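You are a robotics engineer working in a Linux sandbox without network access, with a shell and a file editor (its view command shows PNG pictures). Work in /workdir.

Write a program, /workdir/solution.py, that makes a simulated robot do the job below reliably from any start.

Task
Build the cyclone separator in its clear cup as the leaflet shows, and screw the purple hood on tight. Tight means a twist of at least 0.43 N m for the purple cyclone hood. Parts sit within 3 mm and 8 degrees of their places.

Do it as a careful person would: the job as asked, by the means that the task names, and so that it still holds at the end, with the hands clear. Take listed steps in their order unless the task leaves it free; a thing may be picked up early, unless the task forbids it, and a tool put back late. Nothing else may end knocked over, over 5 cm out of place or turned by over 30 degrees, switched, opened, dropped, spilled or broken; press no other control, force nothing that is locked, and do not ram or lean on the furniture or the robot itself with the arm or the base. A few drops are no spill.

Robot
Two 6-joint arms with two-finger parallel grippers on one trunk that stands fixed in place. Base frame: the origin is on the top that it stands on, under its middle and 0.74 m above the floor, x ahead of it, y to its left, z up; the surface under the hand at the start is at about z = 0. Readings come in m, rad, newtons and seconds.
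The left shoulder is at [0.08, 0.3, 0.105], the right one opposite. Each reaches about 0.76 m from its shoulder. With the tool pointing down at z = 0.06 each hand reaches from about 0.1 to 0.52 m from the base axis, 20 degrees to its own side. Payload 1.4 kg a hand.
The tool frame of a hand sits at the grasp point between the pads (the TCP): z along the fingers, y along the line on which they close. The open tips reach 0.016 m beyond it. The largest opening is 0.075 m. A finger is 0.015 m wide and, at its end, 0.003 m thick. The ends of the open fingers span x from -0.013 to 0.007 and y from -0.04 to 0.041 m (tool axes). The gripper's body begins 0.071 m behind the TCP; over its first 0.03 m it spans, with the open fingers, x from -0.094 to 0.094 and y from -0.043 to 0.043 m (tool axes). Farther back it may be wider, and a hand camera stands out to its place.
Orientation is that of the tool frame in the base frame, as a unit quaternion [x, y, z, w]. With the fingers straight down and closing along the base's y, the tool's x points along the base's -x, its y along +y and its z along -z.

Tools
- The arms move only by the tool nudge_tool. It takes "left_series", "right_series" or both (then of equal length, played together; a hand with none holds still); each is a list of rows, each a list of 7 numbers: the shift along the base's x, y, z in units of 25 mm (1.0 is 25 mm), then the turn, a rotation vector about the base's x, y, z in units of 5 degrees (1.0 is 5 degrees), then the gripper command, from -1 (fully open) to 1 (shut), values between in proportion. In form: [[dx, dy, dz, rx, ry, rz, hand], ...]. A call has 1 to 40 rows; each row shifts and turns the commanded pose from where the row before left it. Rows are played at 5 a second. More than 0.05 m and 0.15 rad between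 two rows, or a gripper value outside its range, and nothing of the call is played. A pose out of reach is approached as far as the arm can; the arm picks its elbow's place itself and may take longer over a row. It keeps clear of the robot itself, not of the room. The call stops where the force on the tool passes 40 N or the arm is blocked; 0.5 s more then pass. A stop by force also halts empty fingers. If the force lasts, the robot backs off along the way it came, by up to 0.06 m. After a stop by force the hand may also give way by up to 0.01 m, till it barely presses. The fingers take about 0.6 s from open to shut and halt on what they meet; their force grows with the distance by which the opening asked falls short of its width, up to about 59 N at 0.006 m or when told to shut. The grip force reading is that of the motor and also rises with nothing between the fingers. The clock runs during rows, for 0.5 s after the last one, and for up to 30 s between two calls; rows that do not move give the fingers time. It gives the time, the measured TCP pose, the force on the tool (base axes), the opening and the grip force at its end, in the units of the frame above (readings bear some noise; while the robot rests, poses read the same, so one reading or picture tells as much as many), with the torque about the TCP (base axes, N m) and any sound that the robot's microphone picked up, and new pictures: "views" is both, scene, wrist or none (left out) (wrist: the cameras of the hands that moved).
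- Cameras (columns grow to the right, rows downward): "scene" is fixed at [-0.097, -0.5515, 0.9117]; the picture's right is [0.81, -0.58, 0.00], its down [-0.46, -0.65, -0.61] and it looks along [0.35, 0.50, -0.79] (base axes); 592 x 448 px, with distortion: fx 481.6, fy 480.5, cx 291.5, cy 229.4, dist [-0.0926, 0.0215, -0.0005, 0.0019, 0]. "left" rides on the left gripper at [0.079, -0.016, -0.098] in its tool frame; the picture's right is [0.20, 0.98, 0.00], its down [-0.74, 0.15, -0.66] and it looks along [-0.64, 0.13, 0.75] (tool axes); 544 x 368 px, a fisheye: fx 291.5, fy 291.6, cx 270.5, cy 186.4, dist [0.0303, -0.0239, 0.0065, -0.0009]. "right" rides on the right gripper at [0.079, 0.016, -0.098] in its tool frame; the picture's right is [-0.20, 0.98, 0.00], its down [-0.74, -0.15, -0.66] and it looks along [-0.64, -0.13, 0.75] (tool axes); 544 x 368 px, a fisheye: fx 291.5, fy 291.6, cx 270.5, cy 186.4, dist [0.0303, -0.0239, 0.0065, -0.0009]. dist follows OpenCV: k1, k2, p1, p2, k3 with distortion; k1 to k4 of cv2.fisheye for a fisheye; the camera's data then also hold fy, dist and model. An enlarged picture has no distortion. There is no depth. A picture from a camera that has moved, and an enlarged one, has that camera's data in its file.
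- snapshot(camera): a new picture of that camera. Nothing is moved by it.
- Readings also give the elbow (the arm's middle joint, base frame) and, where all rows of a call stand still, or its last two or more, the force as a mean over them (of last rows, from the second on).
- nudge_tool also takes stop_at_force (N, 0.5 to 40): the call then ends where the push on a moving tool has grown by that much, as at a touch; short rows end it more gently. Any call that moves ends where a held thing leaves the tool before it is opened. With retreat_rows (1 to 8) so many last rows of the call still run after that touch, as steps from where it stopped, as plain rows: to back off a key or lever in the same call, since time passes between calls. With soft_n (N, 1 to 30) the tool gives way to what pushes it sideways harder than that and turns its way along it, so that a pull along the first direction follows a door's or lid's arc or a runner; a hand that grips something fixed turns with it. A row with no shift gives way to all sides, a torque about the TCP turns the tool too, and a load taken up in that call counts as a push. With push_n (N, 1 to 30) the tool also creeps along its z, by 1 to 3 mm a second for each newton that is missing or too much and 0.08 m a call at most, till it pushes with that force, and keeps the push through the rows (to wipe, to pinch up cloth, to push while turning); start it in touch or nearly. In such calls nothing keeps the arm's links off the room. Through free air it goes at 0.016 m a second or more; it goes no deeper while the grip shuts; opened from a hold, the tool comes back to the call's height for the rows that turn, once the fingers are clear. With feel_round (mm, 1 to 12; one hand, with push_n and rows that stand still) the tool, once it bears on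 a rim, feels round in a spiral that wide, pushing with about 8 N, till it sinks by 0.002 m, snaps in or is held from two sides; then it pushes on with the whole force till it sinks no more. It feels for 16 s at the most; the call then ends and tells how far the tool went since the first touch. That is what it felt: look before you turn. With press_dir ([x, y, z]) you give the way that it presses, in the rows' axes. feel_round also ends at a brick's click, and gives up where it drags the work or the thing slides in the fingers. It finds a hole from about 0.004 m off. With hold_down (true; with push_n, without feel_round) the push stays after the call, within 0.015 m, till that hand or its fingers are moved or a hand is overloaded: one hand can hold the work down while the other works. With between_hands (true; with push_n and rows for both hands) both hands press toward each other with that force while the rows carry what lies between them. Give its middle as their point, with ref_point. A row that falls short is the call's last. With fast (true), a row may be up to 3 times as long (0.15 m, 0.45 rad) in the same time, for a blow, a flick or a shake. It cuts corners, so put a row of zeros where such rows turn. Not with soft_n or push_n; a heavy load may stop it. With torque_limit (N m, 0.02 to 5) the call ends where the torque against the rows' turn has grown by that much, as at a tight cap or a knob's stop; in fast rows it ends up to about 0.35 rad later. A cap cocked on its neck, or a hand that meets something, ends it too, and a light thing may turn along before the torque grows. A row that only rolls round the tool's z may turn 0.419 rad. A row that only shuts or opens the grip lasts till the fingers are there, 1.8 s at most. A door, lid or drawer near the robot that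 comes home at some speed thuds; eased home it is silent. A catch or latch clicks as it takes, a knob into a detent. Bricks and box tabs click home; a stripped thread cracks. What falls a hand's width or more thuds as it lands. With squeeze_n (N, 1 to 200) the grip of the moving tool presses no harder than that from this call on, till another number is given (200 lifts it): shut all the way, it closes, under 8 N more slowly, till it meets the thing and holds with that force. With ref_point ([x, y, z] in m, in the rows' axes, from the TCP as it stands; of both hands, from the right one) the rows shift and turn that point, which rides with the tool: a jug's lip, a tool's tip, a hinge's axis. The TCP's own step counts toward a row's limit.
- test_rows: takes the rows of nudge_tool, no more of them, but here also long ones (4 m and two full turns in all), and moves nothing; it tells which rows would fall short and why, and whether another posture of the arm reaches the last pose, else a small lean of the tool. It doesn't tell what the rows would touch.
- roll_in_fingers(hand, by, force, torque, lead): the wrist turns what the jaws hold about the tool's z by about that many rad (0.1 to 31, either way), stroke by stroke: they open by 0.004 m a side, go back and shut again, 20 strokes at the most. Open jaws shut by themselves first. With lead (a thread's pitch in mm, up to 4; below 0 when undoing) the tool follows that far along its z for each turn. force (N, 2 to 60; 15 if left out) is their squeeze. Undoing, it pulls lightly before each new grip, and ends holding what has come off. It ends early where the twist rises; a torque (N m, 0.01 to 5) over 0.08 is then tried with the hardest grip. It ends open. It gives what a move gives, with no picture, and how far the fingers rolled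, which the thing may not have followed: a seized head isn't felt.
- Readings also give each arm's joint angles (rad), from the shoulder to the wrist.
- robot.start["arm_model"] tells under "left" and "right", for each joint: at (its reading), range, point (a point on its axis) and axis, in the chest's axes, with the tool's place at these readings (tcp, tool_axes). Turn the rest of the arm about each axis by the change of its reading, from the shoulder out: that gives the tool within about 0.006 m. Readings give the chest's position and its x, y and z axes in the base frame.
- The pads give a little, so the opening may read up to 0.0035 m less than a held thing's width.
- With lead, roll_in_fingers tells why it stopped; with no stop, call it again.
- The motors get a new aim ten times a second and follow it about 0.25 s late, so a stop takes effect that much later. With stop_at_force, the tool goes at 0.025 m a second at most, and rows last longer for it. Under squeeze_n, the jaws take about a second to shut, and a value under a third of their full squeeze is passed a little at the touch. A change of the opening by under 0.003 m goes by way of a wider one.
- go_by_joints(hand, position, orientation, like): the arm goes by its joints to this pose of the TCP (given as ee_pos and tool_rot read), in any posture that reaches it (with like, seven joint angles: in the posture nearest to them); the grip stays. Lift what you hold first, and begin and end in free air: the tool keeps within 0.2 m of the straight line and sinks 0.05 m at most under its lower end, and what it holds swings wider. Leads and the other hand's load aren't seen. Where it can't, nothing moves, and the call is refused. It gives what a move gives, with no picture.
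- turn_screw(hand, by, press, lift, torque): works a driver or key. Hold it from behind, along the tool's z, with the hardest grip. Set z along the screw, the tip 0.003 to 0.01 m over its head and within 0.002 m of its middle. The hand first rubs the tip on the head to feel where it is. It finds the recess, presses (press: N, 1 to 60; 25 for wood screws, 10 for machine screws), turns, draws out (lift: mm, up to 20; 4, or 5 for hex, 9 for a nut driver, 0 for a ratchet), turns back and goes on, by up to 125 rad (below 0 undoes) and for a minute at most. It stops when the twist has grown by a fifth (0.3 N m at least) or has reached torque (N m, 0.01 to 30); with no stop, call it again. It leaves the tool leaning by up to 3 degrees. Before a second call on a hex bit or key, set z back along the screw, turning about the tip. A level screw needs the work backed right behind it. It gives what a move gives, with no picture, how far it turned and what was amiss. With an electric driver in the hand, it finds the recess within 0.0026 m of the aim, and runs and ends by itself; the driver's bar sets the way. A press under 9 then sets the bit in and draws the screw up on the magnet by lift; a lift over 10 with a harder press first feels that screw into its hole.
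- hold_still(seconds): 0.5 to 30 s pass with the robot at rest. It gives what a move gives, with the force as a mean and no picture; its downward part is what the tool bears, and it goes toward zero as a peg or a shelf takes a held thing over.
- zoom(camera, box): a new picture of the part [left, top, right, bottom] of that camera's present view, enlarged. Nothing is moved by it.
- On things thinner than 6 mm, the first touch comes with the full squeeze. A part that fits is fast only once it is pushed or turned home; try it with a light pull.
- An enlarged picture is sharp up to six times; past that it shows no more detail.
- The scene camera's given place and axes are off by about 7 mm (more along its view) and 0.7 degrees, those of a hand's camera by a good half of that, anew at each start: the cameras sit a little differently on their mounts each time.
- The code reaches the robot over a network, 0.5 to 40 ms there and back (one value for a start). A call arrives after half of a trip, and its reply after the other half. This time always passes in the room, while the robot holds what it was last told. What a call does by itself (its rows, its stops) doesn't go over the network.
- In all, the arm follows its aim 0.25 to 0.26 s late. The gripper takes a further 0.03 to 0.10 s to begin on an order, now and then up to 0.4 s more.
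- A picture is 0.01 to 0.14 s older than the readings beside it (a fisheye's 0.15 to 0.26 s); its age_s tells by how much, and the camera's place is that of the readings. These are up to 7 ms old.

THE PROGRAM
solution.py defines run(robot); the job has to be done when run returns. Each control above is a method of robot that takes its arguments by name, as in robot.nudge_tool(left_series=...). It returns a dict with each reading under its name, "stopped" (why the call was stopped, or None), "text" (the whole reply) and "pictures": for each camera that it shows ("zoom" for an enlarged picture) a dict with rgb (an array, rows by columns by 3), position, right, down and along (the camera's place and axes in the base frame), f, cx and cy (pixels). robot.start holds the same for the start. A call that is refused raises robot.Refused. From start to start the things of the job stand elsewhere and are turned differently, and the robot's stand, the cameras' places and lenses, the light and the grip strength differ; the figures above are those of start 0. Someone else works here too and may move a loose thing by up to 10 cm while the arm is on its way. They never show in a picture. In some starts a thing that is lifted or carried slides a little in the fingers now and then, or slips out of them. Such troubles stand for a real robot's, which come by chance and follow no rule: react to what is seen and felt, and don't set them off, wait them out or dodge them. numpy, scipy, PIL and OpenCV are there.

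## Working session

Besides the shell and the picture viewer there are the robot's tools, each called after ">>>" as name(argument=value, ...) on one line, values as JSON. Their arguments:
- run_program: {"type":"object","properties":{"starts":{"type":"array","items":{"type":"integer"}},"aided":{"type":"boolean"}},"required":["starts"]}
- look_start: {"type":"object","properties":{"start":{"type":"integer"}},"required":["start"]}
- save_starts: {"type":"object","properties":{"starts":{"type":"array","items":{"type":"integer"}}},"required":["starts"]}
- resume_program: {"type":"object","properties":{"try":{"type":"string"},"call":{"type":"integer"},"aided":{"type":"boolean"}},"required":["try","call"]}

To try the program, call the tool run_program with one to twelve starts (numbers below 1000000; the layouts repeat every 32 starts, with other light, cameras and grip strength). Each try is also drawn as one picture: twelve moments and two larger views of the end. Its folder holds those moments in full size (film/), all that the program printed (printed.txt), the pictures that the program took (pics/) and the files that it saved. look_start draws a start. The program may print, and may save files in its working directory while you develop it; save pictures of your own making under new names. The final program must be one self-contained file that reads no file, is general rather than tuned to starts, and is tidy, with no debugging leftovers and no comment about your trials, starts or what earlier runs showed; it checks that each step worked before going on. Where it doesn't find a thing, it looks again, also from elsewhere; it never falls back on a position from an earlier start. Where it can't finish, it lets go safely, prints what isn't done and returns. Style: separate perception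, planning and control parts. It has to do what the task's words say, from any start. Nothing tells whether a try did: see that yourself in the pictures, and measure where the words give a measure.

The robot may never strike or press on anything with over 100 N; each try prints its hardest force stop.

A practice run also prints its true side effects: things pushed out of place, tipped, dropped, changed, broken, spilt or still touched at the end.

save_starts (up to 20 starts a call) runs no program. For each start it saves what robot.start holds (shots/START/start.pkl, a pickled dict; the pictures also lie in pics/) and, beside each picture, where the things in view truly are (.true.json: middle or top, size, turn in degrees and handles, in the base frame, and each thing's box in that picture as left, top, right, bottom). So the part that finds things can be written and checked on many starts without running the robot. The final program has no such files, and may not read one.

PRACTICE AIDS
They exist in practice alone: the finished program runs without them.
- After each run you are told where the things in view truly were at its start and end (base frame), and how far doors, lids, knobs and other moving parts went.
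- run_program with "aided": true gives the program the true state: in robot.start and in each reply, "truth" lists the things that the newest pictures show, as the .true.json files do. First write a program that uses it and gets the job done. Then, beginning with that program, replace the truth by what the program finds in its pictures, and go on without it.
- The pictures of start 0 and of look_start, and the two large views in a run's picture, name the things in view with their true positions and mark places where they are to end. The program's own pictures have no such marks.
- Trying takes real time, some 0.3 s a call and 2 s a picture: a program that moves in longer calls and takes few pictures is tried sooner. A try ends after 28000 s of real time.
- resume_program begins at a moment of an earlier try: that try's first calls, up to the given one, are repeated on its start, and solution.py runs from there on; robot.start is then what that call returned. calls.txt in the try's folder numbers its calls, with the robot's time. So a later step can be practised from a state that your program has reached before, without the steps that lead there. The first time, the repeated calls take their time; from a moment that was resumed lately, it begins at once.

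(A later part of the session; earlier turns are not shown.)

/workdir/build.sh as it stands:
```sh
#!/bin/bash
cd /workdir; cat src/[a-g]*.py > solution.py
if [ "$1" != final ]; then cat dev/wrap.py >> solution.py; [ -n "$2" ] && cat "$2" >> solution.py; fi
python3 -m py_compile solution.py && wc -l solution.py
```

```bash
cd /workdir; cat src/d_planning.py
```

```text
# =============================================================================
# Planning: clearance and paths
# =============================================================================

ROOMY = 0.05        # clearances above this are all the same
TIGHT = 0.003       # the least clearance that is allowed
BERTH = 0.025       # the clearance wanted on the way
ROW_TIME = 0.2


@dataclass
class Load:
    """A part in the fingers, with its pose in the tool frame."""
    thing: Thing
    pose: np.ndarray


@dataclass
class Space:
    """All that one arm has to keep clear of."""
    model: ArmModel
    things: list
    other_arm: np.ndarray       # balls that fill it
    floor: float = 0.0          # the hand stays above this height
    setbacks: list = ()         # tool poses at which moves have failed

    def among(self, things):
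        return replace(self, things=[*self.things, *things])

    def aversion(self, tools):
        """A cost for tool poses that are like those of the setbacks."""
        alike = np.zeros(tools.shape[:-2])
        for failed in self.setbacks:
            alike += np.exp(-((gap(tools, failed) / np.repeat([0.04, 25 * DEG], 3)) ** 2).sum(-1))
        return 1.5 * alike ** 2

    def clearance(self, joints, opening, load=None, target=None):
        """The least distance to anything, for each set of joint angles.

        With a target the hand is at work on it: the fingers may touch it, and
        may come closer to the table and the assembly, which are known best.
        """
        tool = self.model.tool(joints)
        fingers = moved_balls(tool, finger_balls(opening))
        links, hand = np.split(arm_balls(self.model, joints), [sum(map(len, LINK_BALLS))], 1)
        if load:
            hull = load.thing.kind.shape.hull
            carried = moved_balls(tool @ load.pose, np.c_[hull, np.zeros(len(hull))])
            hand = np.concatenate([hand, carried], 1)
        leeway = 3 if target else 1
        tips = (fingers[..., 2] - fingers[..., 3]).min(1) - self.floor
        found = [np.where(tips > 0.0015, ROOMY, tips) if target else tips,
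                 (hand[..., 2] - hand[..., 3]).min(1) - self.floor]
        for thing in self.things:
            if load and thing is load.thing:
                continue
            found.append(self.to_thing(thing, hand))
            if thing.kind is not ARM_FOOT:
                found.append(self.to_thing(thing, links))
            if thing is not target:
                found.append(self.to_thing(thing, fingers) * (leeway if thing.fixed else 1))
        found.append(body_room(self.model.side, joints, opening) + 2 * TIGHT)
        found.append(self.to_balls(np.concatenate([links, hand, fingers[:, ::6]], 1)[:, ::2],
                                   self.other_arm[None]) - 0.02)
        return np.minimum(np.min(found, 0), ROOMY)

    @staticmethod
    def to_thing(thing, balls):
        reach = thing.kind.shape.size + ROOMY + balls[..., 3]
        near = ((balls[..., :3] - thing.middle) ** 2).sum(-1) < reach ** 2
        distance = np.full(near.shape, np.inf)
        if near.any():
            distance[near] = thing.distance(balls[near][:, :3]) - balls[near][:, 3]
        return distance.min(1)

    @staticmethod
    def to_balls(balls, others):
        a, b = balls[..., :3], others[..., :3]
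        square = ((a * a).sum(-1)[:, :, None] + (b * b).sum(-1)[:, None]
                  - 2 * a @ b.swapaxes(1, 2))
        return (np.sqrt(np.abs(square)) - balls[..., 3:] - others[:, None, :, 3]).min((1, 2))


def efforts(model, joints):
    """How long each leg between joint angles is, turns counted as metres too."""
    tools = model.tool(joints)
    steps = gap(tools[1:], tools[:-1])
    return np.max([norm(steps[:, :3], axis=1), 0.33 * norm(steps[:, 3:], axis=1),
                   0.25 * np.abs(np.diff(joints, axis=0)).max(1)], 0)


def timed(model, corners, speed):
    """Joint angles row by row along the corners, starting and ending gently."""
    dense = np.vstack([np.linspace(a, b, 6)[:-1] for a, b in zip(corners, corners[1:])]
                      + [corners[-1]])
    along = np.r_[0, np.cumsum(efforts(model, dense) + 1e-9)]
    count = int(np.ceil(along[-1] / (speed * ROW_TIME)))
    ticks = np.linspace(0, along[-1], 4 * count + 1)
    even = np.c_[tuple(np.interp(ticks, along, column) for column in dense.T)]
    padded = np.pad(even, ((4, 4), (0, 0)), "edge")
    return np.lib.stride_tricks.sliding_window_view(padded, 5, axis=0).mean(-1)[::4]


def raised(model, joints, random, count=150):
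    """Joint angles that lift the hand from here, by various amounts and ways."""
    tool = model.tool(joints)
    out = (place(tool) - model.foot) * (1, 1, 0)
    radius = norm(out)
    rise, pull, lean = random.random((3, count, 1))
    steps = np.c_[rise * (0, 0, 0.22) + pull ** 2 * (0.3 - radius) * out / radius,
                  lean ** 2 * np.cross(out / radius, (0, 0, 1)) * 35 * DEG]
    options = model.solve(twist(steps, place(tool)) @ tool)
    return np.vstack([joints, options[joint_room(options) > 0.04]])


def routes(space, start, end, opening, load=None, berth=BERTH):
    """Collision-free ways between two postures, as lists of corners, best first."""
    random = np.random.default_rng(0)
    first, second = (raised(space.model, joints, random) for joints in (start, end))
    picks = [(0, 0)] + [(random.integers(len(first)) * (random.random() > 0.2),
                         random.integers(len(second)) * (random.random() > 0.2))
                        for _ in range(120)]
    ways = [np.array([start, first[i], second[j], end]) for i, j in dict.fromkeys(picks)]
    lengths = [efforts(space.model, way).sum() for way in ways]
    at_ends = space.clearance(np.array([start, end]), opening, load)
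    least = min(TIGHT * berth / BERTH, at_ends.min() - 0.001)
    found = []
    for index in np.argsort(lengths):
        if len(found) > 2 and lengths[index] > sorted(cost for cost, _ in found)[1]:
            break
        clear = space.clearance(timed(space.model, ways[index], 0.06), opening, load)
        if clear.min() > least:
            crowding = np.maximum(1 - clear / berth, 0) ** 2
            found.append((lengths[index] + 0.4 * crowding.sum(), index))
    return [ways[index] for _, index in sorted(found)[:4]]


def swung(side, outward, radius, height, pitch):
    """Postures in which the whole arm is turned outward by so many degrees."""
    return backward(side, shift(*BASE * (1, side, 0)) @ rz(side * np.multiply(outward, DEG))
                    @ shift(radius, 0, height) @ pointing(0, np.multiply(pitch, DEG)))


def parkings(side):
    """Postures that are turned away from the other arm: two folded, two stretched out low."""
    return np.vstack([swung(side, (45, 80), 0.25, 0.28, 42),
                      swung(side, (90, 140), 0.55, 0.22, 70)])


def peeks(side):
    """Postures for a look before the robot that are safe without knowing the bench."""
    return swung(side, (-55, -20), 0.2, 0.21, 22)


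def lookouts(space, count=2500):
    """Assorted postures in which the hand is well clear of everything."""
    low, high = (-110, 0.1, 0.14, -75, -10, -25), (110, 0.5, 0.32, 75, 55, 25)
    azimuth, radius, height, yaw, pitch, roll = np.random.default_rng(0).uniform(
        low, high, (count, 6)).T
    joints = space.model.solve(shift(*space.model.foot) @ rz(azimuth * DEG)
                               @ shift(radius, 0, height)
                               @ pointing(yaw * DEG, pitch * DEG, roll * DEG))
    joints = joints[joint_room(joints) > 0.07]
    return joints[space.clearance(joints, FULL_OPENING) > BERTH]


# =============================================================================
# Planning: which hand grips a part how
# =============================================================================

PITCHES = np.arange(-30, 61, 5) * DEG
ALL_PITCHES = np.arange(-180, 180, 5) * DEG
SPINS = np.arange(24) * 15 * DEG
SKEWS = span(45, 15) * DEG
BACK_OFF = shift(z=-0.045)
LOOK_ABOVE = 0.007
LIFT = 0.025
LEAST_ROOM = 0.01
DETOUR_COST = 12.0
HIGHEST_COST = 45.0
STROKE_STEP = 5 * DEG


@dataclass
class Spot:
    """Where a part is to be put, and the heights above it that matter on the way."""
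    pose: np.ndarray
    entry: float = 0.005
    clear: float = LIFT
    final: bool = False
    period: float = 0.0
    neighbours: tuple = ()      # things that may come to stand round it

    def above(self, height):
        return shift(z=height) @ self.pose


@dataclass
class Move:
    """One pick and place; the grip is the tool's pose in the part's frame."""
    cost: float
    hand: str
    thing: Thing
    grip: np.ndarray
    spot: Spot

    @property
    def tool(self):
        return self.thing.pose @ self.grip


def openings(kind):
    """The fingers' opening before they grip a part, and when they let it go."""
    width = kind.width * MM
    return min(width + 0.024, FULL_OPENING), width + 0.011


def grips(kind):
    """Tool poses in the part's frame: a row for each way to hold it, a column for each spin."""
    pitch, side = grid(ALL_PITCHES if kind.lying else PITCHES, (-1, 1) if kind.aside else (0,))
    height = (kind.tips + 5 * np.cos(pitch) + 6.5 * np.abs(np.sin(pitch))) * MM
    ways = shift(0, side * kind.aside * MM, height) @ pointing(0, pitch) @ shift(*-PAD)
    return rz(SPINS) @ ways[:, None]


def posture_cost(space, tools, opening, load=None, target=None):
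    """What speaks against each tool pose: tight room, joint limits, a long reach."""
    joints = space.model.solve(tools)
    room = joint_room(joints)
    valid = room > LEAST_ROOM
    cost = np.full(room.shape, np.inf)
    if valid.any():
        clear = space.clearance(joints[valid], opening, load, target)
        reach = norm((place(tools[valid]) - space.model.foot)[:, :2], axis=1)
        cost[valid] = np.where(clear > 0, (0.02 / np.clip(clear, 1e-4, 0.02)) ** 2 - 1, np.inf)
        cost[valid] += (np.maximum(0.15 / room[valid], 1) ** 2 - 1 + ((reach - 0.3) / 0.25) ** 2
                        + (joints[valid][:, 5] / (90 * DEG)) ** 2)
    return cost


def worst_cost(space, stages, opening, target):
    """The highest cost over the stages; the fingers should close along a level line."""
    slant = np.abs(stages[0][..., 2, 1])
    cost = np.where(slant < np.sin(31 * DEG), (slant / 0.2) ** 2, np.inf)
    for tools in stages:
        cost[joint_room(space.model.solve(tools)) < LEAST_ROOM] = np.inf
    for tools in stages:
        viable = np.isfinite(cost)
        cost[viable] = np.maximum(cost[viable],
                                  posture_cost(space, tools[viable], opening, target=target))
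    return cost


def lift_height(space, thing, pose):
    """How far a part has to go straight up from the pose to be free of all else."""
    hull = thing.at(pose).hull
    near = [other for other in space.things if other is not thing
            and norm(other.middle - place(pose)) < other.kind.shape.size + 0.15]
    for height in np.arange(LIFT, 0.1, 0.01):
        if all(other.distance(hull + (0, 0, height)).min() > TIGHT for other in near):
            break
    return height


def pick_cost(space, thing, pose, grip):
    tools = pose @ grip
    lifted = shift(z=lift_height(space, thing, pose)) @ tools
    cost = worst_cost(space, [tools, tools @ BACK_OFF, lifted], openings(thing.kind)[0], thing)
    pitch = np.arctan2(-grip[..., 2, 0], -grip[..., 2, 2])
    return cost + np.minimum(((pitch - 22 * DEG) / (20 * DEG)) ** 2, 6)


def over_spot(model, kind, spot, grip):
    """The tool with the part over the assembly, leaning it as little as the reach allows."""
    out = (place(spot.pose) - model.foot) * (1, 1, 0)
    axis = np.cross(out / norm(out), (0, 0, 1))
    tools = None
    for lean in np.array([18, 12, 6, 0]) * DEG:
        part = spot.above(spot.clear + kind.shape.radius * np.sin(lean))
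        option = twist(np.r_[0, 0, 0, axis * lean], place(part)) @ part @ grip
        fits = joint_room(model.solve(option)) > 0.06
        tools = option if tools is None else np.where(fits[..., None, None], option, tools)
    return tools


def place_cost(space, thing, spot, grip):
    tools = spot.pose @ grip
    stages = [tools, tools @ BACK_OFF, spot.above(spot.entry + LOOK_ABOVE) @ grip,
              over_spot(space.model, thing.kind, spot, grip)]
    return worst_cost(space.among(spot.neighbours), stages, openings(thing.kind)[1], thing)


def spin_to(target, pose, period):
    """The turn about the target's axis that it allows and that is nearest to the pose."""
    spin = heading(inv(target) @ pose)
    return round(spin / period) * period if period else spin


def tool_for(arm, target, period):
    """The tool pose that brings the arm's load to the target with the least turning."""
    return target @ rz(spin_to(target, arm.held.pose, period)) @ inv(arm.load.pose)


def pairings(period):
    """Which spins at the pick (rows) go with which at the place (columns)."""
    if not period:
        return np.zeros((len(SPINS), len(SPINS)))
    return np.where(np.abs(wrap(SPINS[:, None] - SPINS, period)) < DEG, 0, np.inf)


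def least_sum(picking, placing):
    """The cost of the best move, from the costs of each way of holding at both its ends."""
    return (picking + placing).min(-1)


class MovePlanner:
    """Finds the best way of bringing parts to spots, in the world as it stands."""

    def __init__(self, spaces):
        self.spaces = spaces
        self.known = {}

    def table(self, cost_of, thing, where):
        """The costs of picking at a pose, or of placing at a spot, by hand, way and spin."""
        grip, picks = grips(thing.kind), cost_of is pick_cost
        pose = where if picks else where.pose
        key = (pose.tobytes(), thing if picks else len(where.neighbours))
            costs = np.array([cost_of(space, thing, where, grip) for space in self.spaces.values()])
            self.known[key] = np.where(costs < HIGHEST_COST, costs, np.inf)
        return self.known[key] + [space.aversion(pose @ grip) for space in self.spaces.values()]

    def picking(self, things, poses):
        return np.array([self.table(pick_cost, thing, pose).min(2).ravel()
                         for thing, pose in zip(things, poses)])

    def placing(self, thing, spots):
        return np.array([self.table(place_cost, thing, spot).min(2).ravel() for spot in spots])

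    def pose_to_grip(self, thing):
        """A lying part that is hard to get at is gripped askew, and turns as the fingers close."""
        if tilt(thing.pose) < 45 * DEG:
            return thing.pose
        pivot = place(thing.pose @ shift(z=thing.kind.tips * MM))
        poses = twist(np.outer(SKEWS, (0, 0, 0, 0, 0, 1)), pivot) @ thing.pose
        return poses[(self.picking(itertools.repeat(thing), poses).min(1)
                      + 20 * np.abs(SKEWS)).argmin()]

    def direct(self, thing, pose, spot):
        """The best single move from the pose to the spot."""
        cost = (self.table(pick_cost, thing, pose)[..., None] + pairings(spot.period)
                + self.table(place_cost, thing, spot)[:, :, None])
        hand, way, spin, _ = np.unravel_index(cost.argmin(), cost.shape)
        grip = inv(thing.pose) @ pose @ grips(thing.kind)[way, spin]
        return Move(cost.min(), list(self.spaces)[hand], thing, grip, spot)

    def match(self, things, spots):
        """The part and spot to begin with: the pair that would lose most by waiting."""
        crowded = [replace(spot, neighbours=[Thing(things[0].kind, other.pose, fixed=True)
                                             for other in spots if other is not spot])
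                   for spot in spots] if len(spots) > 1 else spots
        picking = self.picking(things, [thing.pose for thing in things])[:, None]
        now, later = (np.minimum(least_sum(picking, self.placing(things[0], ends)), HIGHEST_COST)
                      for ends in (spots, crowded))
        urgency = later - 1.5 * now
        i, j = max(zip(*linear_sum_assignment(now + 0.5 * later)), key=lambda pair: urgency[pair])
        return things[i], spots[j]

    def first_move(self, thing, spot, stopovers):
        """The first move on the best way to the spot, which may lead over two stopovers."""
        pose = self.pose_to_grip(thing)
        direct = self.direct(thing, pose, spot)
        if direct.cost < DETOUR_COST + 6 or not stopovers:
            return direct
        picking = self.picking(itertools.repeat(thing), [other.pose for other in stopovers])
        placing = self.placing(thing, stopovers)
        onward = least_sum(picking, self.placing(thing, [spot])) + DETOUR_COST
        hops = least_sum(picking[:, None], placing) + DETOUR_COST
        onward = np.minimum(onward, (hops + onward).min(1))
        whole = least_sum(self.picking([thing], [pose]), placing) + onward
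        if whole.min() < direct.cost:
            return self.direct(thing, pose, stopovers[whole.argmin()])
        return direct


def screwing_stroke(spaces, hood):
    """The hand and the grips, in clockwise order, of the best stroke on the hood."""
    yaws = -np.arange(72 + 20) * STROKE_STEP
    grip = rz(yaws) @ grips(HOOD)[:, :1]
    tools = shift(*place(hood.pose)) @ grip
    best = (np.inf, None, None)
    for hand, space in spaces.items():
        stages = [tools, shift(z=0.006) @ tools, tools @ BACK_OFF]
        cost = worst_cost(space, stages, openings(HOOD)[0], hood)
        cost += ((PITCHES[:, None] - 20 * DEG) / (20 * DEG)) ** 2 + space.aversion(tools)
        for count in (21, 17, 13, 9):
            worst = np.lib.stride_tricks.sliding_window_view(cost, count, axis=1).max(-1)
            way, first = np.unravel_index(worst.argmin(), worst.shape)
            total = worst[way, first] + 100 / count
            if total < best[0]:
                best = (total, hand, grip[way, first:first + count])
    return best[1:]
```

```bash
cd /workdir; ./build.sh final; cmp solution.py old/final_039.py && echo identical; df -h /workdir | tail -1; du -sh runs
```

```text
2548 solution.py
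identical
/dev/vda        252G   16G   66G  20% /
14G	runs
```

>>> run_program(starts=[281,257,260,262,264,266,269,271,273,276,278,283])

```text
start 281: the program ran to its end; ended at 665 s after 548 calls; force stops 0; side effects: none; picture: runs/041_start281/film.png
truly, at the start (base frame, m): grey dust tube middle [0.107, -0.059, 0.034], turned -12.0 degrees; orange dust skirt middle [0.378, 0.217, 0.014], turned 123.0 degrees; mesh shroud middle [0.364, 0.008, 0.025], turned -179.0 degrees; white cone deck middle [0.551, 0.202, 0.01], turned 160.0 degrees; yellow cyclone cone middle [0.148, -0.169, 0.027], turned 93.0 degrees; yellow cyclone cone middle [0.193, -0.276, 0.027], turned -176.0 degrees; yellow cyclone cone middle [0.179, -0.462, 0.027], turned 133.0 degrees; yellow cyclone cone middle [0.481, -0.476, 0.027], turned 162.0 degrees; yellow cyclone cone middle [0.417, -0.387, 0.027], turned 55.0 degrees; yellow cyclone cone middle [0.409, -0.487, 0.027], turned 94.0 degrees; blue vortex disc middle [0.439, -0.281, 0.018], turned 107.0 degrees; small pleated cartridge middle [0.303, -0.463, 0.015], turned 25.0 degrees; purple cyclone hood middle [0.594, -0.473, 0.053], turned -80.0 degrees; clear turbo brush cover middle [0.426, 0.42, 0.029], turned -90.0 degrees; red comb middle [0.302, 0.42, 0.024], turned -90.0 degrees; bearing block middle [0.247, 0.388, 0.022], turned -90.0 degrees
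truly, at the end (base frame, m): grey dust tube middle [0.292, -0.135, 0.048], turned -55.0 degrees; orange dust skirt middle [0.292, -0.135, 0.059], turned 41.0 degrees; mesh shroud middle [0.293, -0.134, 0.084], turned 176.0 degrees; white cone deck middle [0.294, -0.134, 0.102], turned 90.0 degrees; yellow cyclone cone middle [0.263, -0.116, 0.095], turned 135.0 degrees; yellow cyclone cone middle [0.324, -0.116, 0.095], turned -117.0 degrees; yellow cyclone cone middle [0.324, -0.151, 0.095], turned 162.0 degrees; yellow cyclone cone middle [0.263, -0.151, 0.095], turned 139.0 degrees; small pleated cartridge middle [0.293, -0.134, 0.141], turned 115.0 degrees; purple cyclone hood middle [0.292, -0.135, 0.132], turned -99.0 degrees; cone stand middle [0.282, -0.33, 0.02], turned -90.0 degrees; clear cyclone cup middle [0.308, -0.135, 0.049], turned -91.0 degrees
The yellow cyclone cone: something near it has been moved.
The yellow cyclone cone: it has been moved.

start 257: the program ran to its end; ended at 590 s after 523 calls; force stops 0; side effects: none; picture: runs/041_start257/film.png
truly, at the start (base frame, m): grey dust tube middle [0.121, 0.157, 0.034], turned 168.0 degrees; orange dust skirt middle [0.305, 0.355, 0.014], turned -91.0 degrees; mesh shroud middle [0.427, 0.204, 0.025], turned 89.0 degrees; white cone deck middle [0.513, 0.387, 0.01], turned -168.0 degrees; yellow cyclone cone middle [0.175, -0.056, 0.027], turned 97.0 degrees; yellow cyclone cone middle [0.143, -0.105, 0.027], turned -144.0 degrees; yellow cyclone cone middle [0.385, -0.05, 0.027], turned -128.0 degrees; yellow cyclone cone middle [0.455, 0.013, 0.027], turned 110.0 degrees; yellow cyclone cone middle [0.224, -0.223, 0.027], turned -16.0 degrees; yellow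 cyclone cone middle [0.207, -0.099, 0.027], turned -172.0 degrees; blue vortex disc middle [0.41, -0.153, 0.018], turned 11.0 degrees; small pleated cartridge middle [0.354, -0.299, 0.015], turned -63.0 degrees; purple cyclone hood middle [0.578, -0.291, 0.053], turned -22.0 degrees; cone stand middle [0.282, -0.13, 0.02], turned -90.0 degrees; clear cyclone cup middle [0.308, 0.065, 0.049], turned -90.0 degrees; cyclone leaflet middle [0.636, 0.065, 0.133], turned -90.0 degrees
truly, at the end (base frame, m): yellow cyclone cone middle [0.294, 0.099, 0.095], turned 76.0 degrees; blue vortex disc middle [0.293, 0.064, 0.131], turned 29.0 degrees; small pleated cartridge middle [0.293, 0.064, 0.141], turned -1.0 degrees; purple cyclone hood middle [0.292, 0.065, 0.132], turned -22.0 degrees; bearing block middle [0.247, 0.588, 0.022], turned -90.0 degrees; comb board middle [0.272, 0.62, 0.011], turned -90.0 degrees; clear turbo brush cover middle [0.426, 0.62, 0.029], turned -90.0 degrees; cone stand middle [0.282, -0.13, 0.02], turned -90.0 degrees

start 260: the program ran to its end; ended at 562 s after 508 calls; force stops 0; side effects: none; picture: runs/041_start260/film.png
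truly, at the start (base frame, m): grey dust tube middle [0.144, 0.154, 0.034], turned 90.0 degrees; orange dust skirt middle [0.248, 0.291, 0.014], turned 44.0 degrees; mesh shroud middle [0.429, 0.132, 0.025], turned -88.0 degrees; white cone deck middle [0.427, 0.344, 0.01], turned -16.0 degrees; yellow cyclone cone middle [0.199, 0.07, 0.027], turned 120.0 degrees; yellow cyclone cone middle [0.167, -0.1, 0.01], turned 14.0 degrees; yellow cyclone cone middle [0.326, 0.098, 0.027], turned 30.0 degrees; yellow cyclone cone middle [0.442, -0.126, 0.027], turned -158.0 degrees; yellow cyclone cone middle [0.189, -0.324, 0.027], turned -157.0 degrees; yellow cyclone cone middle [0.19, -0.06, 0.027], turned -38.0 degrees; blue vortex disc middle [0.422, -0.21, 0.018], turned -93.0 degrees; small pleated cartridge middle [0.374, -0.348, 0.015], turned 90.0 degrees; purple cyclone hood middle [0.537, -0.373, 0.053], turned -136.0 degrees; cone stand middle [0.216, -0.201, 0.02], turned -74.0 degrees; clear turbo brush cover middle [0.426, 0.52, 0.029], turned -90.0 degrees; red comb middle [0.302, 0.52, 0.024], turned -90.0 degrees
truly, at the end (base frame, m): grey dust tube middle [0.293, -0.034, 0.048], turned 67.0 degrees; orange dust skirt middle [0.293, -0.035, 0.059], turned -80.0 degrees; mesh shroud middle [0.293, -0.034, 0.084], turned -123.0 degrees; white cone deck middle [0.293, -0.034, 0.102], turned -90.0 degrees; yellow cyclone cone middle [0.263, -0.016, 0.095], turned 153.0 degrees; yellow cyclone cone middle [0.323, -0.052, 0.095], turned -63.0 degrees; yellow cyclone cone middle [0.293, 0.001, 0.095], turned -30.0 degrees; yellow cyclone cone middle [0.293, -0.069, 0.095], turned -115.0 degrees; yellow cyclone cone middle [0.323, -0.017, 0.095], turned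 -72.0 degrees; yellow cyclone cone middle [0.263, -0.051, 0.095], turned -97.0 degrees; blue vortex disc middle [0.292, -0.035, 0.131], turned -30.0 degrees; small pleated cartridge middle [0.292, -0.035, 0.141], turned 141.0 degrees; purple cyclone hood middle [0.292, -0.034, 0.132], turned -166.0 degrees; bearing block middle [0.247, 0.488, 0.022], turned -90.0 degrees; red comb middle [0.302, 0.52, 0.024], turned -90.0 degrees; comb board middle [0.272, 0.52, 0.011], turned -90.0 degrees

start 262: the program ran to its end; ended at 623 s after 516 calls; force stops 0; side effects: none; picture: runs/041_start262/film.png
truly, at the start (base frame, m): grey dust tube middle [0.319, 0.196, 0.034], turned -113.0 degrees; orange dust skirt middle [0.199, 0.017, 0.014], turned -25.0 degrees; mesh shroud middle [0.395, 0.054, 0.025], turned -88.0 degrees; white cone deck middle [0.452, 0.208, 0.01], turned 152.0 degrees; yellow cyclone cone middle [0.115, -0.121, 0.027], turned 98.0 degrees; yellow cyclone cone middle [0.074, -0.495, 0.027], turned 41.0 degrees; yellow cyclone cone middle [0.324, -0.453, 0.027], turned 28.0 degrees; yellow cyclone cone middle [0.188, -0.08, 0.027], turned 79.0 degrees; yellow cyclone cone middle [0.144, -0.181, 0.027], turned 119.0 degrees; yellow cyclone cone middle [0.425, -0.231, 0.027], turned -53.0 degrees; blue vortex disc middle [0.436, -0.335, 0.018], turned -2.0 degrees; small pleated cartridge middle [0.182, -0.395, 0.015], turned -104.0 degrees; purple cyclone hood middle [0.504, -0.48, 0.053], turned 102.0 degrees; clear turbo brush cover middle [0.426, 0.42, 0.029], turned -90.0 degrees; cone stand middle [0.282, -0.33, 0.02], turned -90.0 degrees; red comb middle [0.302, 0.42, 0.024], turned -90.0 degrees
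truly, at the end (base frame, m): grey dust tube middle [0.292, -0.135, 0.048], turned -160.0 degrees; orange dust skirt middle [0.293, -0.136, 0.059], turned -78.0 degrees; mesh shroud middle [0.293, -0.134, 0.084], turned -88.0 degrees; white cone deck middle [0.292, -0.134, 0.102], turned 89.0 degrees; yellow cyclone cone middle [0.293, -0.099, 0.095], turned 162.0 degrees; yellow cyclone cone middle [0.323, -0.117, 0.095], turned 178.0 degrees; yellow cyclone cone middle [0.262, -0.151, 0.095], turned 88.0 degrees; yellow cyclone cone middle [0.262, -0.116, 0.095], turned 160.0 degrees; yellow cyclone cone middle [0.322, -0.152, 0.095], turned -120.0 degrees; blue vortex disc middle [0.292, -0.135, 0.131], turned 29.0 degrees; small pleated cartridge middle [0.293, -0.135, 0.141], turned -82.0 degrees; purple cyclone hood middle [0.292, -0.135, 0.132], turned 58.0 degrees; cone stand middle [0.282, -0.33, 0.02], turned -90.0 degrees; clear cyclone cup middle [0.308, -0.135, 0.049], turned -91.0 degrees

start 264: the program ran to its end; ended at 653 s after 592 calls; force stops 0; side effects: none; picture: runs/041_start264/film.png
truly, at the start (base frame, m): grey dust tube middle [0.395, 0.335, 0.034], turned -76.0 degrees; orange dust skirt middle [0.248, 0.264, 0.014], turned 54.0 degrees; mesh shroud middle [0.411, 0.188, 0.025], turned -91.0 degrees; white cone deck middle [0.522, 0.369, 0.01], turned 45.0 degrees; yellow cyclone cone middle [0.217, -0.319, 0.027], turned -135.0 degrees; yellow cyclone cone middle [0.446, -0.037, 0.027], turned 118.0 degrees; yellow cyclone cone middle [0.266, -0.325, 0.027], turned -177.0 degrees; yellow cyclone cone middle [0.247, 0.139, 0.027], turned 141.0 degrees; yellow cyclone cone middle [0.119, -0.08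, 0.027], turned 29.0 degrees; blue vortex disc middle [0.452, -0.147, 0.018], turned -103.0 degrees; small pleated cartridge middle [0.127, -0.003, 0.015], turned -98.0 degrees; purple cyclone hood middle [0.458, -0.324, 0.053], turned 116.0 degrees; cone stand middle [0.282, -0.18, 0.02], turned -90.0 degrees; clear turbo brush cover middle [0.426, 0.57, 0.029], turned -90.0 degrees; bearing block middle [0.247, 0.538, 0.022], turned -90.0 degrees; red comb middle [0.302, 0.57, 0.024], turned -90.0 degrees
truly, at the end (base frame, m): grey dust tube middle [0.293, 0.015, 0.048], turned -132.0 degrees; orange dust skirt middle [0.294, 0.015, 0.059], turned -16.0 degrees; mesh shroud middle [0.293, 0.015, 0.084], turned -138.0 degrees; yellow cyclone cone middle [0.261, -0.002, 0.095], turned -58.0 degrees; yellow cyclone cone middle [0.323, 0.031, 0.095], turned 131.0 degrees; yellow cyclone cone middle [0.262, 0.032, 0.095], turned 142.0 degrees; yellow cyclone cone middle [0.322, -0.004, 0.095], turned -43.0 degrees; yellow cyclone cone middle [0.292, 0.049, 0.095], turned 27.0 degrees; blue vortex disc middle [0.292, 0.015, 0.131], turned -91.0 degrees; small pleated cartridge middle [0.293, 0.014, 0.141], turned -78.0 degrees; purple cyclone hood middle [0.292, 0.015, 0.132], turned 67.0 degrees; bearing block middle [0.247, 0.538, 0.022], turned -90.0 degrees; red comb middle [0.302, 0.57, 0.024], turned -90.0 degrees; bearing block middle [0.247, 0.602, 0.022], turned -90.0 degrees; comb board middle [0.272, 0.57, 0.011], turned -90.0 degrees; clear turbo brush cover middle [0.426, 0.57, 0.029], turned -90.0 degrees
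The mesh shroud: it is not seen to sit right.

start 266: the program ran to its end; ended at 540 s after 504 calls; force stops 0; side effects: none; picture: runs/041_start266/film.png
truly, at the start (base frame, m): grey dust tube middle [0.448, -0.114, 0.034], turned -117.0 degrees; orange dust skirt middle [0.316, 0.012, 0.014], turned -62.0 degrees; mesh shroud middle [0.213, -0.181, 0.025], turned -20.0 degrees; white cone deck middle [0.484, 0.035, 0.01], turned -44.0 degrees; yellow cyclone cone middle [0.332, -0.637, 0.027], turned -80.0 degrees; yellow cyclone cone middle [0.163, -0.579, 0.027], turned -139.0 degrees; yellow cyclone cone middle [0.231, -0.686, 0.027], turned 17.0 degrees; yellow cyclone cone middle [0.484, -0.4, 0.027], turned 71.0 degrees; yellow cyclone cone middle [0.159, -0.656, 0.027], turned 101.0 degrees; yellow cyclone cone middle [0.19, -0.447, 0.027], turned 97.0 degrees; blue vortex disc middle [0.452, -0.491, 0.018], turned -87.0 degrees; small pleated cartridge middle [0.093, -0.603, 0.015], turned 93.0 degrees; purple cyclone hood middle [0.492, -0.708, 0.053], turned -20.0 degrees; clear turbo brush cover middle [0.426, 0.22, 0.029], turned -90.0 degrees; clear cyclone cup middle [0.308, -0.335, 0.049], turned -90.0 degrees; red comb middle [0.302, 0.22, 0.024], turned -90.0 degrees
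truly, at the end (base frame, m): grey dust tube middle [0.293, -0.334, 0.048], turned -158.0 degrees; orange dust skirt middle [0.293, -0.334, 0.059], turned -150.0 degrees; mesh shroud middle [0.293, -0.335, 0.084], turned -56.0 degrees; white cone deck middle [0.294, -0.334, 0.102], turned -92.0 degrees; yellow cyclone cone middle [0.293, -0.369, 0.095], turned -42.0 degrees; yellow cyclone cone middle [0.324, -0.352, 0.095], turned -87.0 degrees; yellow cyclone cone middle [0.263, -0.316, 0.095], turned 45.0 degrees; yellow cyclone cone middle [0.263, -0.351, 0.095], turned 73.0 degrees; yellow cyclone cone middle [0.294, -0.3, 0.095], turned -115.0 degrees; yellow cyclone cone middle [0.324, -0.318, 0.095], turned 174.0 degrees; blue vortex disc middle [0.294, -0.335, 0.131], turned -91.0 degrees; small pleated cartridge middle [0.294, -0.335, 0.141], turned -175.0 degrees; purple cyclone hood middle [0.292, -0.335, 0.132], turned -65.0 degrees; cone stand middle [0.282, -0.53, 0.02], turned -90.0 degrees; turbo brush shell middle [0.308, 0.445, 0.026], turned -90.0 degrees; clear cyclone cup middle [0.308, -0.335, 0.049], turned -91.0 degrees
The small pleated cartridge: it is no longer where it was seen.

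start 269: the program ran to its end; ended at 561 s after 577 calls; force stops 0; side effects: none; picture: runs/041_start269/film.png
truly, at the start (base frame, m): grey dust tube middle [0.44, -0.325, 0.034], turned -60.0 degrees; orange dust skirt middle [0.217, -0.055, 0.014], turned -56.0 degrees; mesh shroud middle [0.417, -0.142, 0.025], turned 24.0 degrees; white cone deck middle [0.567, 0.048, 0.01], turned -68.0 degrees; yellow cyclone cone middle [0.182, -0.306, 0.027], turned 37.0 degrees; yellow cyclone cone middle [0.267, -0.203, 0.027], turned 87.0 degrees; yellow cyclone cone middle [0.318, -0.643, 0.027], turned 65.0 degrees; yellow cyclone cone middle [0.091, -0.47, 0.027], turned 80.0 degrees; yellow cyclone cone middle [0.192, -0.546, 0.027], turned -93.0 degrees; yellow cyclone cone middle [0.357, -0.465, 0.027], turned 81.0 degrees; blue vortex disc middle [0.455, -0.505, 0.018], turned -67.0 degrees; small pleated cartridge middle [0.086, -0.645, 0.015], turned -47.0 degrees; purple cyclone hood middle [0.555, -0.658, 0.053], turned 88.0 degrees; clear turbo brush cover middle [0.426, 0.22, 0.029], turned -90.0 degrees; clear cyclone cup middle [0.308, -0.335, 0.049], turned -90.0 degrees; red comb middle [0.302, 0.22, 0.024], turned -90.0 degrees
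truly, at the end (base frame, m): grey dust tube middle [0.292, -0.335, 0.048], turned -66.0 degrees; orange dust skirt middle [0.293, -0.335, 0.059], turned -155.0 degrees; mesh shroud middle [0.293, -0.334, 0.084], turned -24.0 degrees; white cone deck middle [0.294, -0.334, 0.102], turned -92.0 degrees; yellow cyclone cone middle [0.324, -0.353, 0.095], turned -69.0 degrees; yellow cyclone cone middle [0.295, -0.3, 0.095], turned 133.0 degrees; yellow cyclone cone middle [0.264, -0.316, 0.095], turned 106.0 degrees; yellow cyclone cone middle [0.325, -0.318, 0.095], turned -130.0 degrees; yellow cyclone cone middle [0.263, -0.351, 0.095], turned -38.0 degrees; yellow cyclone cone middle [0.292, -0.369, 0.095], turned 26.0 degrees; blue vortex disc middle [0.294, -0.334, 0.131], turned -32.0 degrees; small pleated cartridge middle [0.294, -0.334, 0.141], turned 22.0 degrees; purple cyclone hood middle [0.292, -0.335, 0.132], turned 28.0 degrees; turbo brush shell middle [0.308, 0.445, 0.026], turned -90.0 degrees; small brush roll middle [0.262, 0.67, 0.034], turned -90.0 degrees; green turbine middle [0.343, 0.671, 0.034], turned -90.0 degrees

start 271: the program ran to its end; ended at 614 s after 518 calls; force stops 0; side effects: none; picture: runs/041_start271/film.png
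truly, at the start (base frame, m): grey dust tube middle [0.153, -0.015, 0.034], turned -88.0 degrees; orange dust skirt middle [0.257, 0.131, 0.014], turned 107.0 degrees; mesh shroud middle [0.436, 0.132, 0.025], turned 83.0 degrees; white cone deck middle [0.486, 0.289, 0.01], turned -50.0 degrees; yellow cyclone cone middle [0.176, -0.091, 0.027], turned 17.0 degrees; yellow cyclone cone middle [0.187, -0.353, 0.027], turned 153.0 degrees; yellow cyclone cone middle [0.215, -0.478, 0.027], turned 23.0 degrees; yellow cyclone cone middle [0.375, -0.186, 0.027], turned 31.0 degrees; yellow cyclone cone middle [0.122, -0.102, 0.027], turned 62.0 degrees; yellow cyclone cone middle [0.313, -0.48, 0.027], turned -100.0 degrees; blue vortex disc middle [0.463, -0.134, 0.018], turned -87.0 degrees; small pleated cartridge middle [0.159, -0.244, 0.015], turned -164.0 degrees; purple cyclone hood middle [0.436, -0.299, 0.053], turned 98.0 degrees; cone stand middle [0.282, -0.28, 0.02], turned -90.0 degrees; clear turbo brush cover middle [0.426, 0.47, 0.029], turned -90.0 degrees; red comb middle [0.302, 0.47, 0.024], turned -90.0 degrees
truly, at the end (base frame, m): grey dust tube middle [0.293, -0.085, 0.048], turned -123.0 degrees; orange dust skirt middle [0.293, -0.085, 0.059], turned 64.0 degrees; mesh shroud middle [0.293, -0.085, 0.084], turned 43.0 degrees; white cone deck middle [0.293, -0.084, 0.102], turned -90.0 degrees; yellow cyclone cone middle [0.293, -0.119, 0.095], turned 84.0 degrees; yellow cyclone cone middle [0.323, -0.067, 0.095], turned -119.0 degrees; yellow cyclone cone middle [0.323, -0.102, 0.095], turned 50.0 degrees; yellow cyclone cone middle [0.263, -0.101, 0.095], turned 29.0 degrees; yellow cyclone cone middle [0.263, -0.066, 0.095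], turned 120.0 degrees; yellow cyclone cone middle [0.293, -0.049, 0.095], turned 27.0 degrees; blue vortex disc middle [0.293, -0.083, 0.131], turned -90.0 degrees; small pleated cartridge middle [0.293, -0.083, 0.141], turned 30.0 degrees; purple cyclone hood middle [0.292, -0.084, 0.132], turned 44.0 degrees; bearing block middle [0.247, 0.438, 0.022], turned -90.0 degrees; bearing block middle [0.247, 0.502, 0.022], turned -90.0 degrees; red comb middle [0.302, 0.47, 0.024], turned -90.0 degrees

start 273: the program ran to its end; ended at 633 s after 561 calls; force stops 0; side effects: none; picture: runs/041_start273/film.png
truly, at the start (base frame, m): grey dust tube middle [0.106, -0.177, 0.034], turned 58.0 degrees; orange dust skirt middle [0.185, 0.223, 0.014], turned -28.0 degrees; mesh shroud middle [0.157, 0.041, 0.025], turned 179.0 degrees; white cone deck middle [0.501, 0.23, 0.01], turned -173.0 degrees; yellow cyclone cone middle [0.344, -0.444, 0.027], turned -132.0 degrees; yellow cyclone cone middle [0.431, -0.38, 0.027], turned -106.0 degrees; yellow cyclone cone middle [0.461, -0.224, 0.027], turned 154.0 degrees; yellow cyclone cone middle [0.456, -0.306, 0.027], turned -111.0 degrees; yellow cyclone cone middle [0.447, -0.097, 0.027], turned 94.0 degrees; yellow cyclone cone middle [0.39, -0.275, 0.027], turned 136.0 degrees; blue vortex disc middle [0.312, 0.044, 0.018], turned 10.0 degrees; small pleated cartridge middle [0.247, -0.477, 0.015], turned 169.0 degrees; purple cyclone hood middle [0.555, -0.491, 0.053], turned -90.0 degrees; clear turbo brush cover middle [0.426, 0.42, 0.029], turned -90.0 degrees; red comb middle [0.302, 0.42, 0.024], turned -90.0 degrees; bearing block middle [0.247, 0.388, 0.022], turned -90.0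 degrees
truly, at the end (base frame, m): grey dust tube middle [0.293, -0.134, 0.048], turned 58.0 degrees; orange dust skirt middle [0.293, -0.134, 0.059], turned -85.0 degrees; mesh shroud middle [0.293, -0.134, 0.084], turned 141.0 degrees; white cone deck middle [0.294, -0.134, 0.102], turned 149.0 degrees; yellow cyclone cone middle [0.324, -0.117, 0.095], turned -75.0 degrees; yellow cyclone cone middle [0.262, -0.151, 0.095], turned -59.0 degrees; yellow cyclone cone middle [0.324, -0.152, 0.095], turned 154.0 degrees; yellow cyclone cone middle [0.264, -0.116, 0.095], turned -147.0 degrees; yellow cyclone cone middle [0.293, -0.169, 0.095], turned 99.0 degrees; yellow cyclone cone middle [0.294, -0.099, 0.095], turned -116.0 degrees; small pleated cartridge middle [0.294, -0.135, 0.141], turned -116.0 degrees; purple cyclone hood middle [0.292, -0.135, 0.132], turned -107.0 degrees; cone stand middle [0.282, -0.33, 0.02], turned -90.0 degrees; clear cyclone cup middle [0.308, -0.135, 0.049], turned -91.0 degrees
The yellow cyclone cone: it has been moved.

start 276: the program ran to its end; ended at 609 s after 538 calls; force stops 0; side effects: none; picture: runs/041_start276/film.png
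truly, at the start (base frame, m): grey dust tube middle [0.156, 0.053, 0.034], turned 137.0 degrees; orange dust skirt middle [0.241, 0.169, 0.014], turned -106.0 degrees; mesh shroud middle [0.435, 0.211, 0.025], turned -88.0 degrees; white cone deck middle [0.521, 0.358, 0.01], turned -107.0 degrees; yellow cyclone cone middle [0.354, 0.108, 0.027], turned -83.0 degrees; yellow cyclone cone middle [0.381, -0.353, 0.027], turned 131.0 degrees; yellow cyclone cone middle [0.396, -0.08, 0.027], turned 124.0 degrees; yellow cyclone cone middle [0.494, -0.131, 0.027], turned 161.0 degrees; yellow cyclone cone middle [0.162, -0.028, 0.027], turned -130.0 degrees; yellow cyclone cone middle [0.379, -0.216, 0.027], turned -28.0 degrees; blue vortex disc middle [0.46, 0.024, 0.018], turned 13.0 degrees; small pleated cartridge middle [0.08, -0.121, 0.015], turned 63.0 degrees; purple cyclone hood middle [0.624, -0.335, 0.053], turned -91.0 degrees; cone stand middle [0.282, -0.18, 0.02], turned -90.0 degrees; clear turbo brush cover middle [0.426, 0.57, 0.029], turned -90.0 degrees; bearing block middle [0.247, 0.538, 0.022], turned -90.0 degrees
truly, at the end (base frame, m): orange dust skirt middle [0.291, 0.016, 0.059], turned -164.0 degrees; small pleated cartridge middle [0.291, 0.014, 0.141], turned 113.0 degrees; purple cyclone hood middle [0.292, 0.015, 0.132], turned -123.0 degrees; cone stand middle [0.282, -0.18, 0.02], turned -90.0 degrees; comb board middle [0.272, 0.57, 0.011], turned -90.0 degrees; red comb middle [0.302, 0.57, 0.024], turned -90.0 degrees

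start 278: the program ran to its end; ended at 626 s after 551 calls; force stops 0; side effects: none; picture: runs/041_start278/film.png
truly, at the start (base frame, m): grey dust tube middle [0.331, 0.188, 0.034], turned 82.0 degrees; orange dust skirt middle [0.253, 0.336, 0.014], turned -120.0 degrees; mesh shroud middle [0.459, 0.118, 0.025], turned -85.0 degrees; white cone deck middle [0.559, 0.268, 0.01], turned -177.0 degrees; yellow cyclone cone middle [0.299, -0.414, 0.027], turned 73.0 degrees; yellow cyclone cone middle [0.093, -0.08, 0.027], turned -133.0 degrees; yellow cyclone cone middle [0.475, -0.017, 0.027], turned -176.0 degrees; yellow cyclone cone middle [0.204, 0.096, 0.027], turned -10.0 degrees; yellow cyclone cone middle [0.453, -0.149, 0.027], turned -128.0 degrees; yellow cyclone cone middle [0.136, 0.02, 0.027], turned -1.0 degrees; blue vortex disc middle [0.412, -0.245, 0.018], turned 99.0 degrees; small pleated cartridge middle [0.185, -0.259, 0.015], turned 82.0 degrees; purple cyclone hood middle [0.603, -0.386, 0.053], turned -43.0 degrees; cone stand middle [0.282, -0.23, 0.02], turned -90.0 degrees; clear turbo brush cover middle [0.426, 0.52, 0.029], turned -90.0 degrees; red comb middle [0.302, 0.52, 0.024], turned -90.0 degrees
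truly, at the end (base frame, m): grey dust tube middle [0.293, -0.034, 0.048], turned 43.0 degrees; orange dust skirt middle [0.292, -0.034, 0.059], turned 155.0 degrees; mesh shroud middle [0.293, -0.034, 0.084], turned -123.0 degrees; yellow cyclone cone middle [0.292, -0.069, 0.095], turned -171.0 degrees; yellow cyclone cone middle [0.294, 0.001, 0.095], turned -137.0 degrees; yellow cyclone cone middle [0.263, -0.016, 0.095], turned 15.0 degrees; yellow cyclone cone middle [0.324, -0.017, 0.095], turned -100.0 degrees; blue vortex disc middle [0.293, -0.034, 0.131], turned 148.0 degrees; small pleated cartridge middle [0.294, -0.035, 0.141], turned 145.0 degrees; purple cyclone hood middle [0.292, -0.035, 0.132], turned -61.0 degrees; bearing block middle [0.247, 0.488, 0.022], turned -90.0 degrees; red comb middle [0.302, 0.52, 0.024], turned -90.0 degrees; bearing block middle [0.247, 0.552, 0.022], turned -90.0 degrees; comb board middle [0.272, 0.52, 0.011], turned -90.0 degrees; clear turbo brush cover middle [0.426, 0.52, 0.029], turned -90.0 degrees; turbo brush shell middle [0.308, 0.745, 0.026], turned -90.0 degrees

start 283: the program ran to its end; ended at 623 s after 510 calls; force stops 0; side effects: none; picture: runs/041_start283/film.png
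truly, at the start (base frame, m): grey dust tube middle [0.165, 0.006, 0.034], turned 59.0 degrees; orange dust skirt middle [0.347, 0.306, 0.014], turned 68.0 degrees; mesh shroud middle [0.341, 0.139, 0.025], turned -96.0 degrees; white cone deck middle [0.577, 0.285, 0.01], turned 122.0 degrees; yellow cyclone cone middle [0.159, -0.277, 0.027], turned 46.0 degrees; yellow cyclone cone middle [0.1, -0.066, 0.027], turned 38.0 degrees; yellow cyclone cone middle [0.188, -0.215, 0.027], turned -81.0 degrees; yellow cyclone cone middle [0.37, -0.193, 0.01], turned 76.0 degrees; yellow cyclone cone middle [0.303, -0.35, 0.027], turned 85.0 degrees; yellow cyclone cone middle [0.357, -0.236, 0.027], turned 66.0 degrees; blue vortex disc middle [0.46, -0.193, 0.018], turned -111.0 degrees; small pleated cartridge middle [0.394, -0.423, 0.015], turned 164.0 degrees; purple cyclone hood middle [0.535, -0.375, 0.053], turned -8.0 degrees; cone stand middle [0.282, -0.23, 0.02], turned -90.0 degrees; clear turbo brush cover middle [0.426, 0.52, 0.029], turned -90.0 degrees; red comb middle [0.302, 0.52, 0.024], turned -90.0 degrees
truly, at the end (base frame, m): grey dust tube middle [0.292, -0.034, 0.048], turned 30.0 degrees; orange dust skirt middle [0.292, -0.035, 0.059], turned 30.0 degrees; mesh shroud middle [0.293, -0.035, 0.084], turned -122.0 degrees; yellow cyclone cone middle [0.324, -0.053, 0.095], turned 90.0 degrees; yellow cyclone cone middle [0.294, 0.0, 0.095], turned -107.0 degrees; yellow cyclone cone middle [0.263, -0.053, 0.095], turned 138.0 degrees; yellow cyclone cone middle [0.293, -0.07, 0.095], turned -173.0 degrees; blue vortex disc middle [0.294, -0.035, 0.131], turned -90.0 degrees; small pleated cartridge middle [0.295, -0.035, 0.141], turned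 -135.0 degrees; purple cyclone hood middle [0.292, -0.034, 0.132], turned -28.0 degrees; cone stand middle [0.282, -0.23, 0.02], turned -90.0 degrees
```

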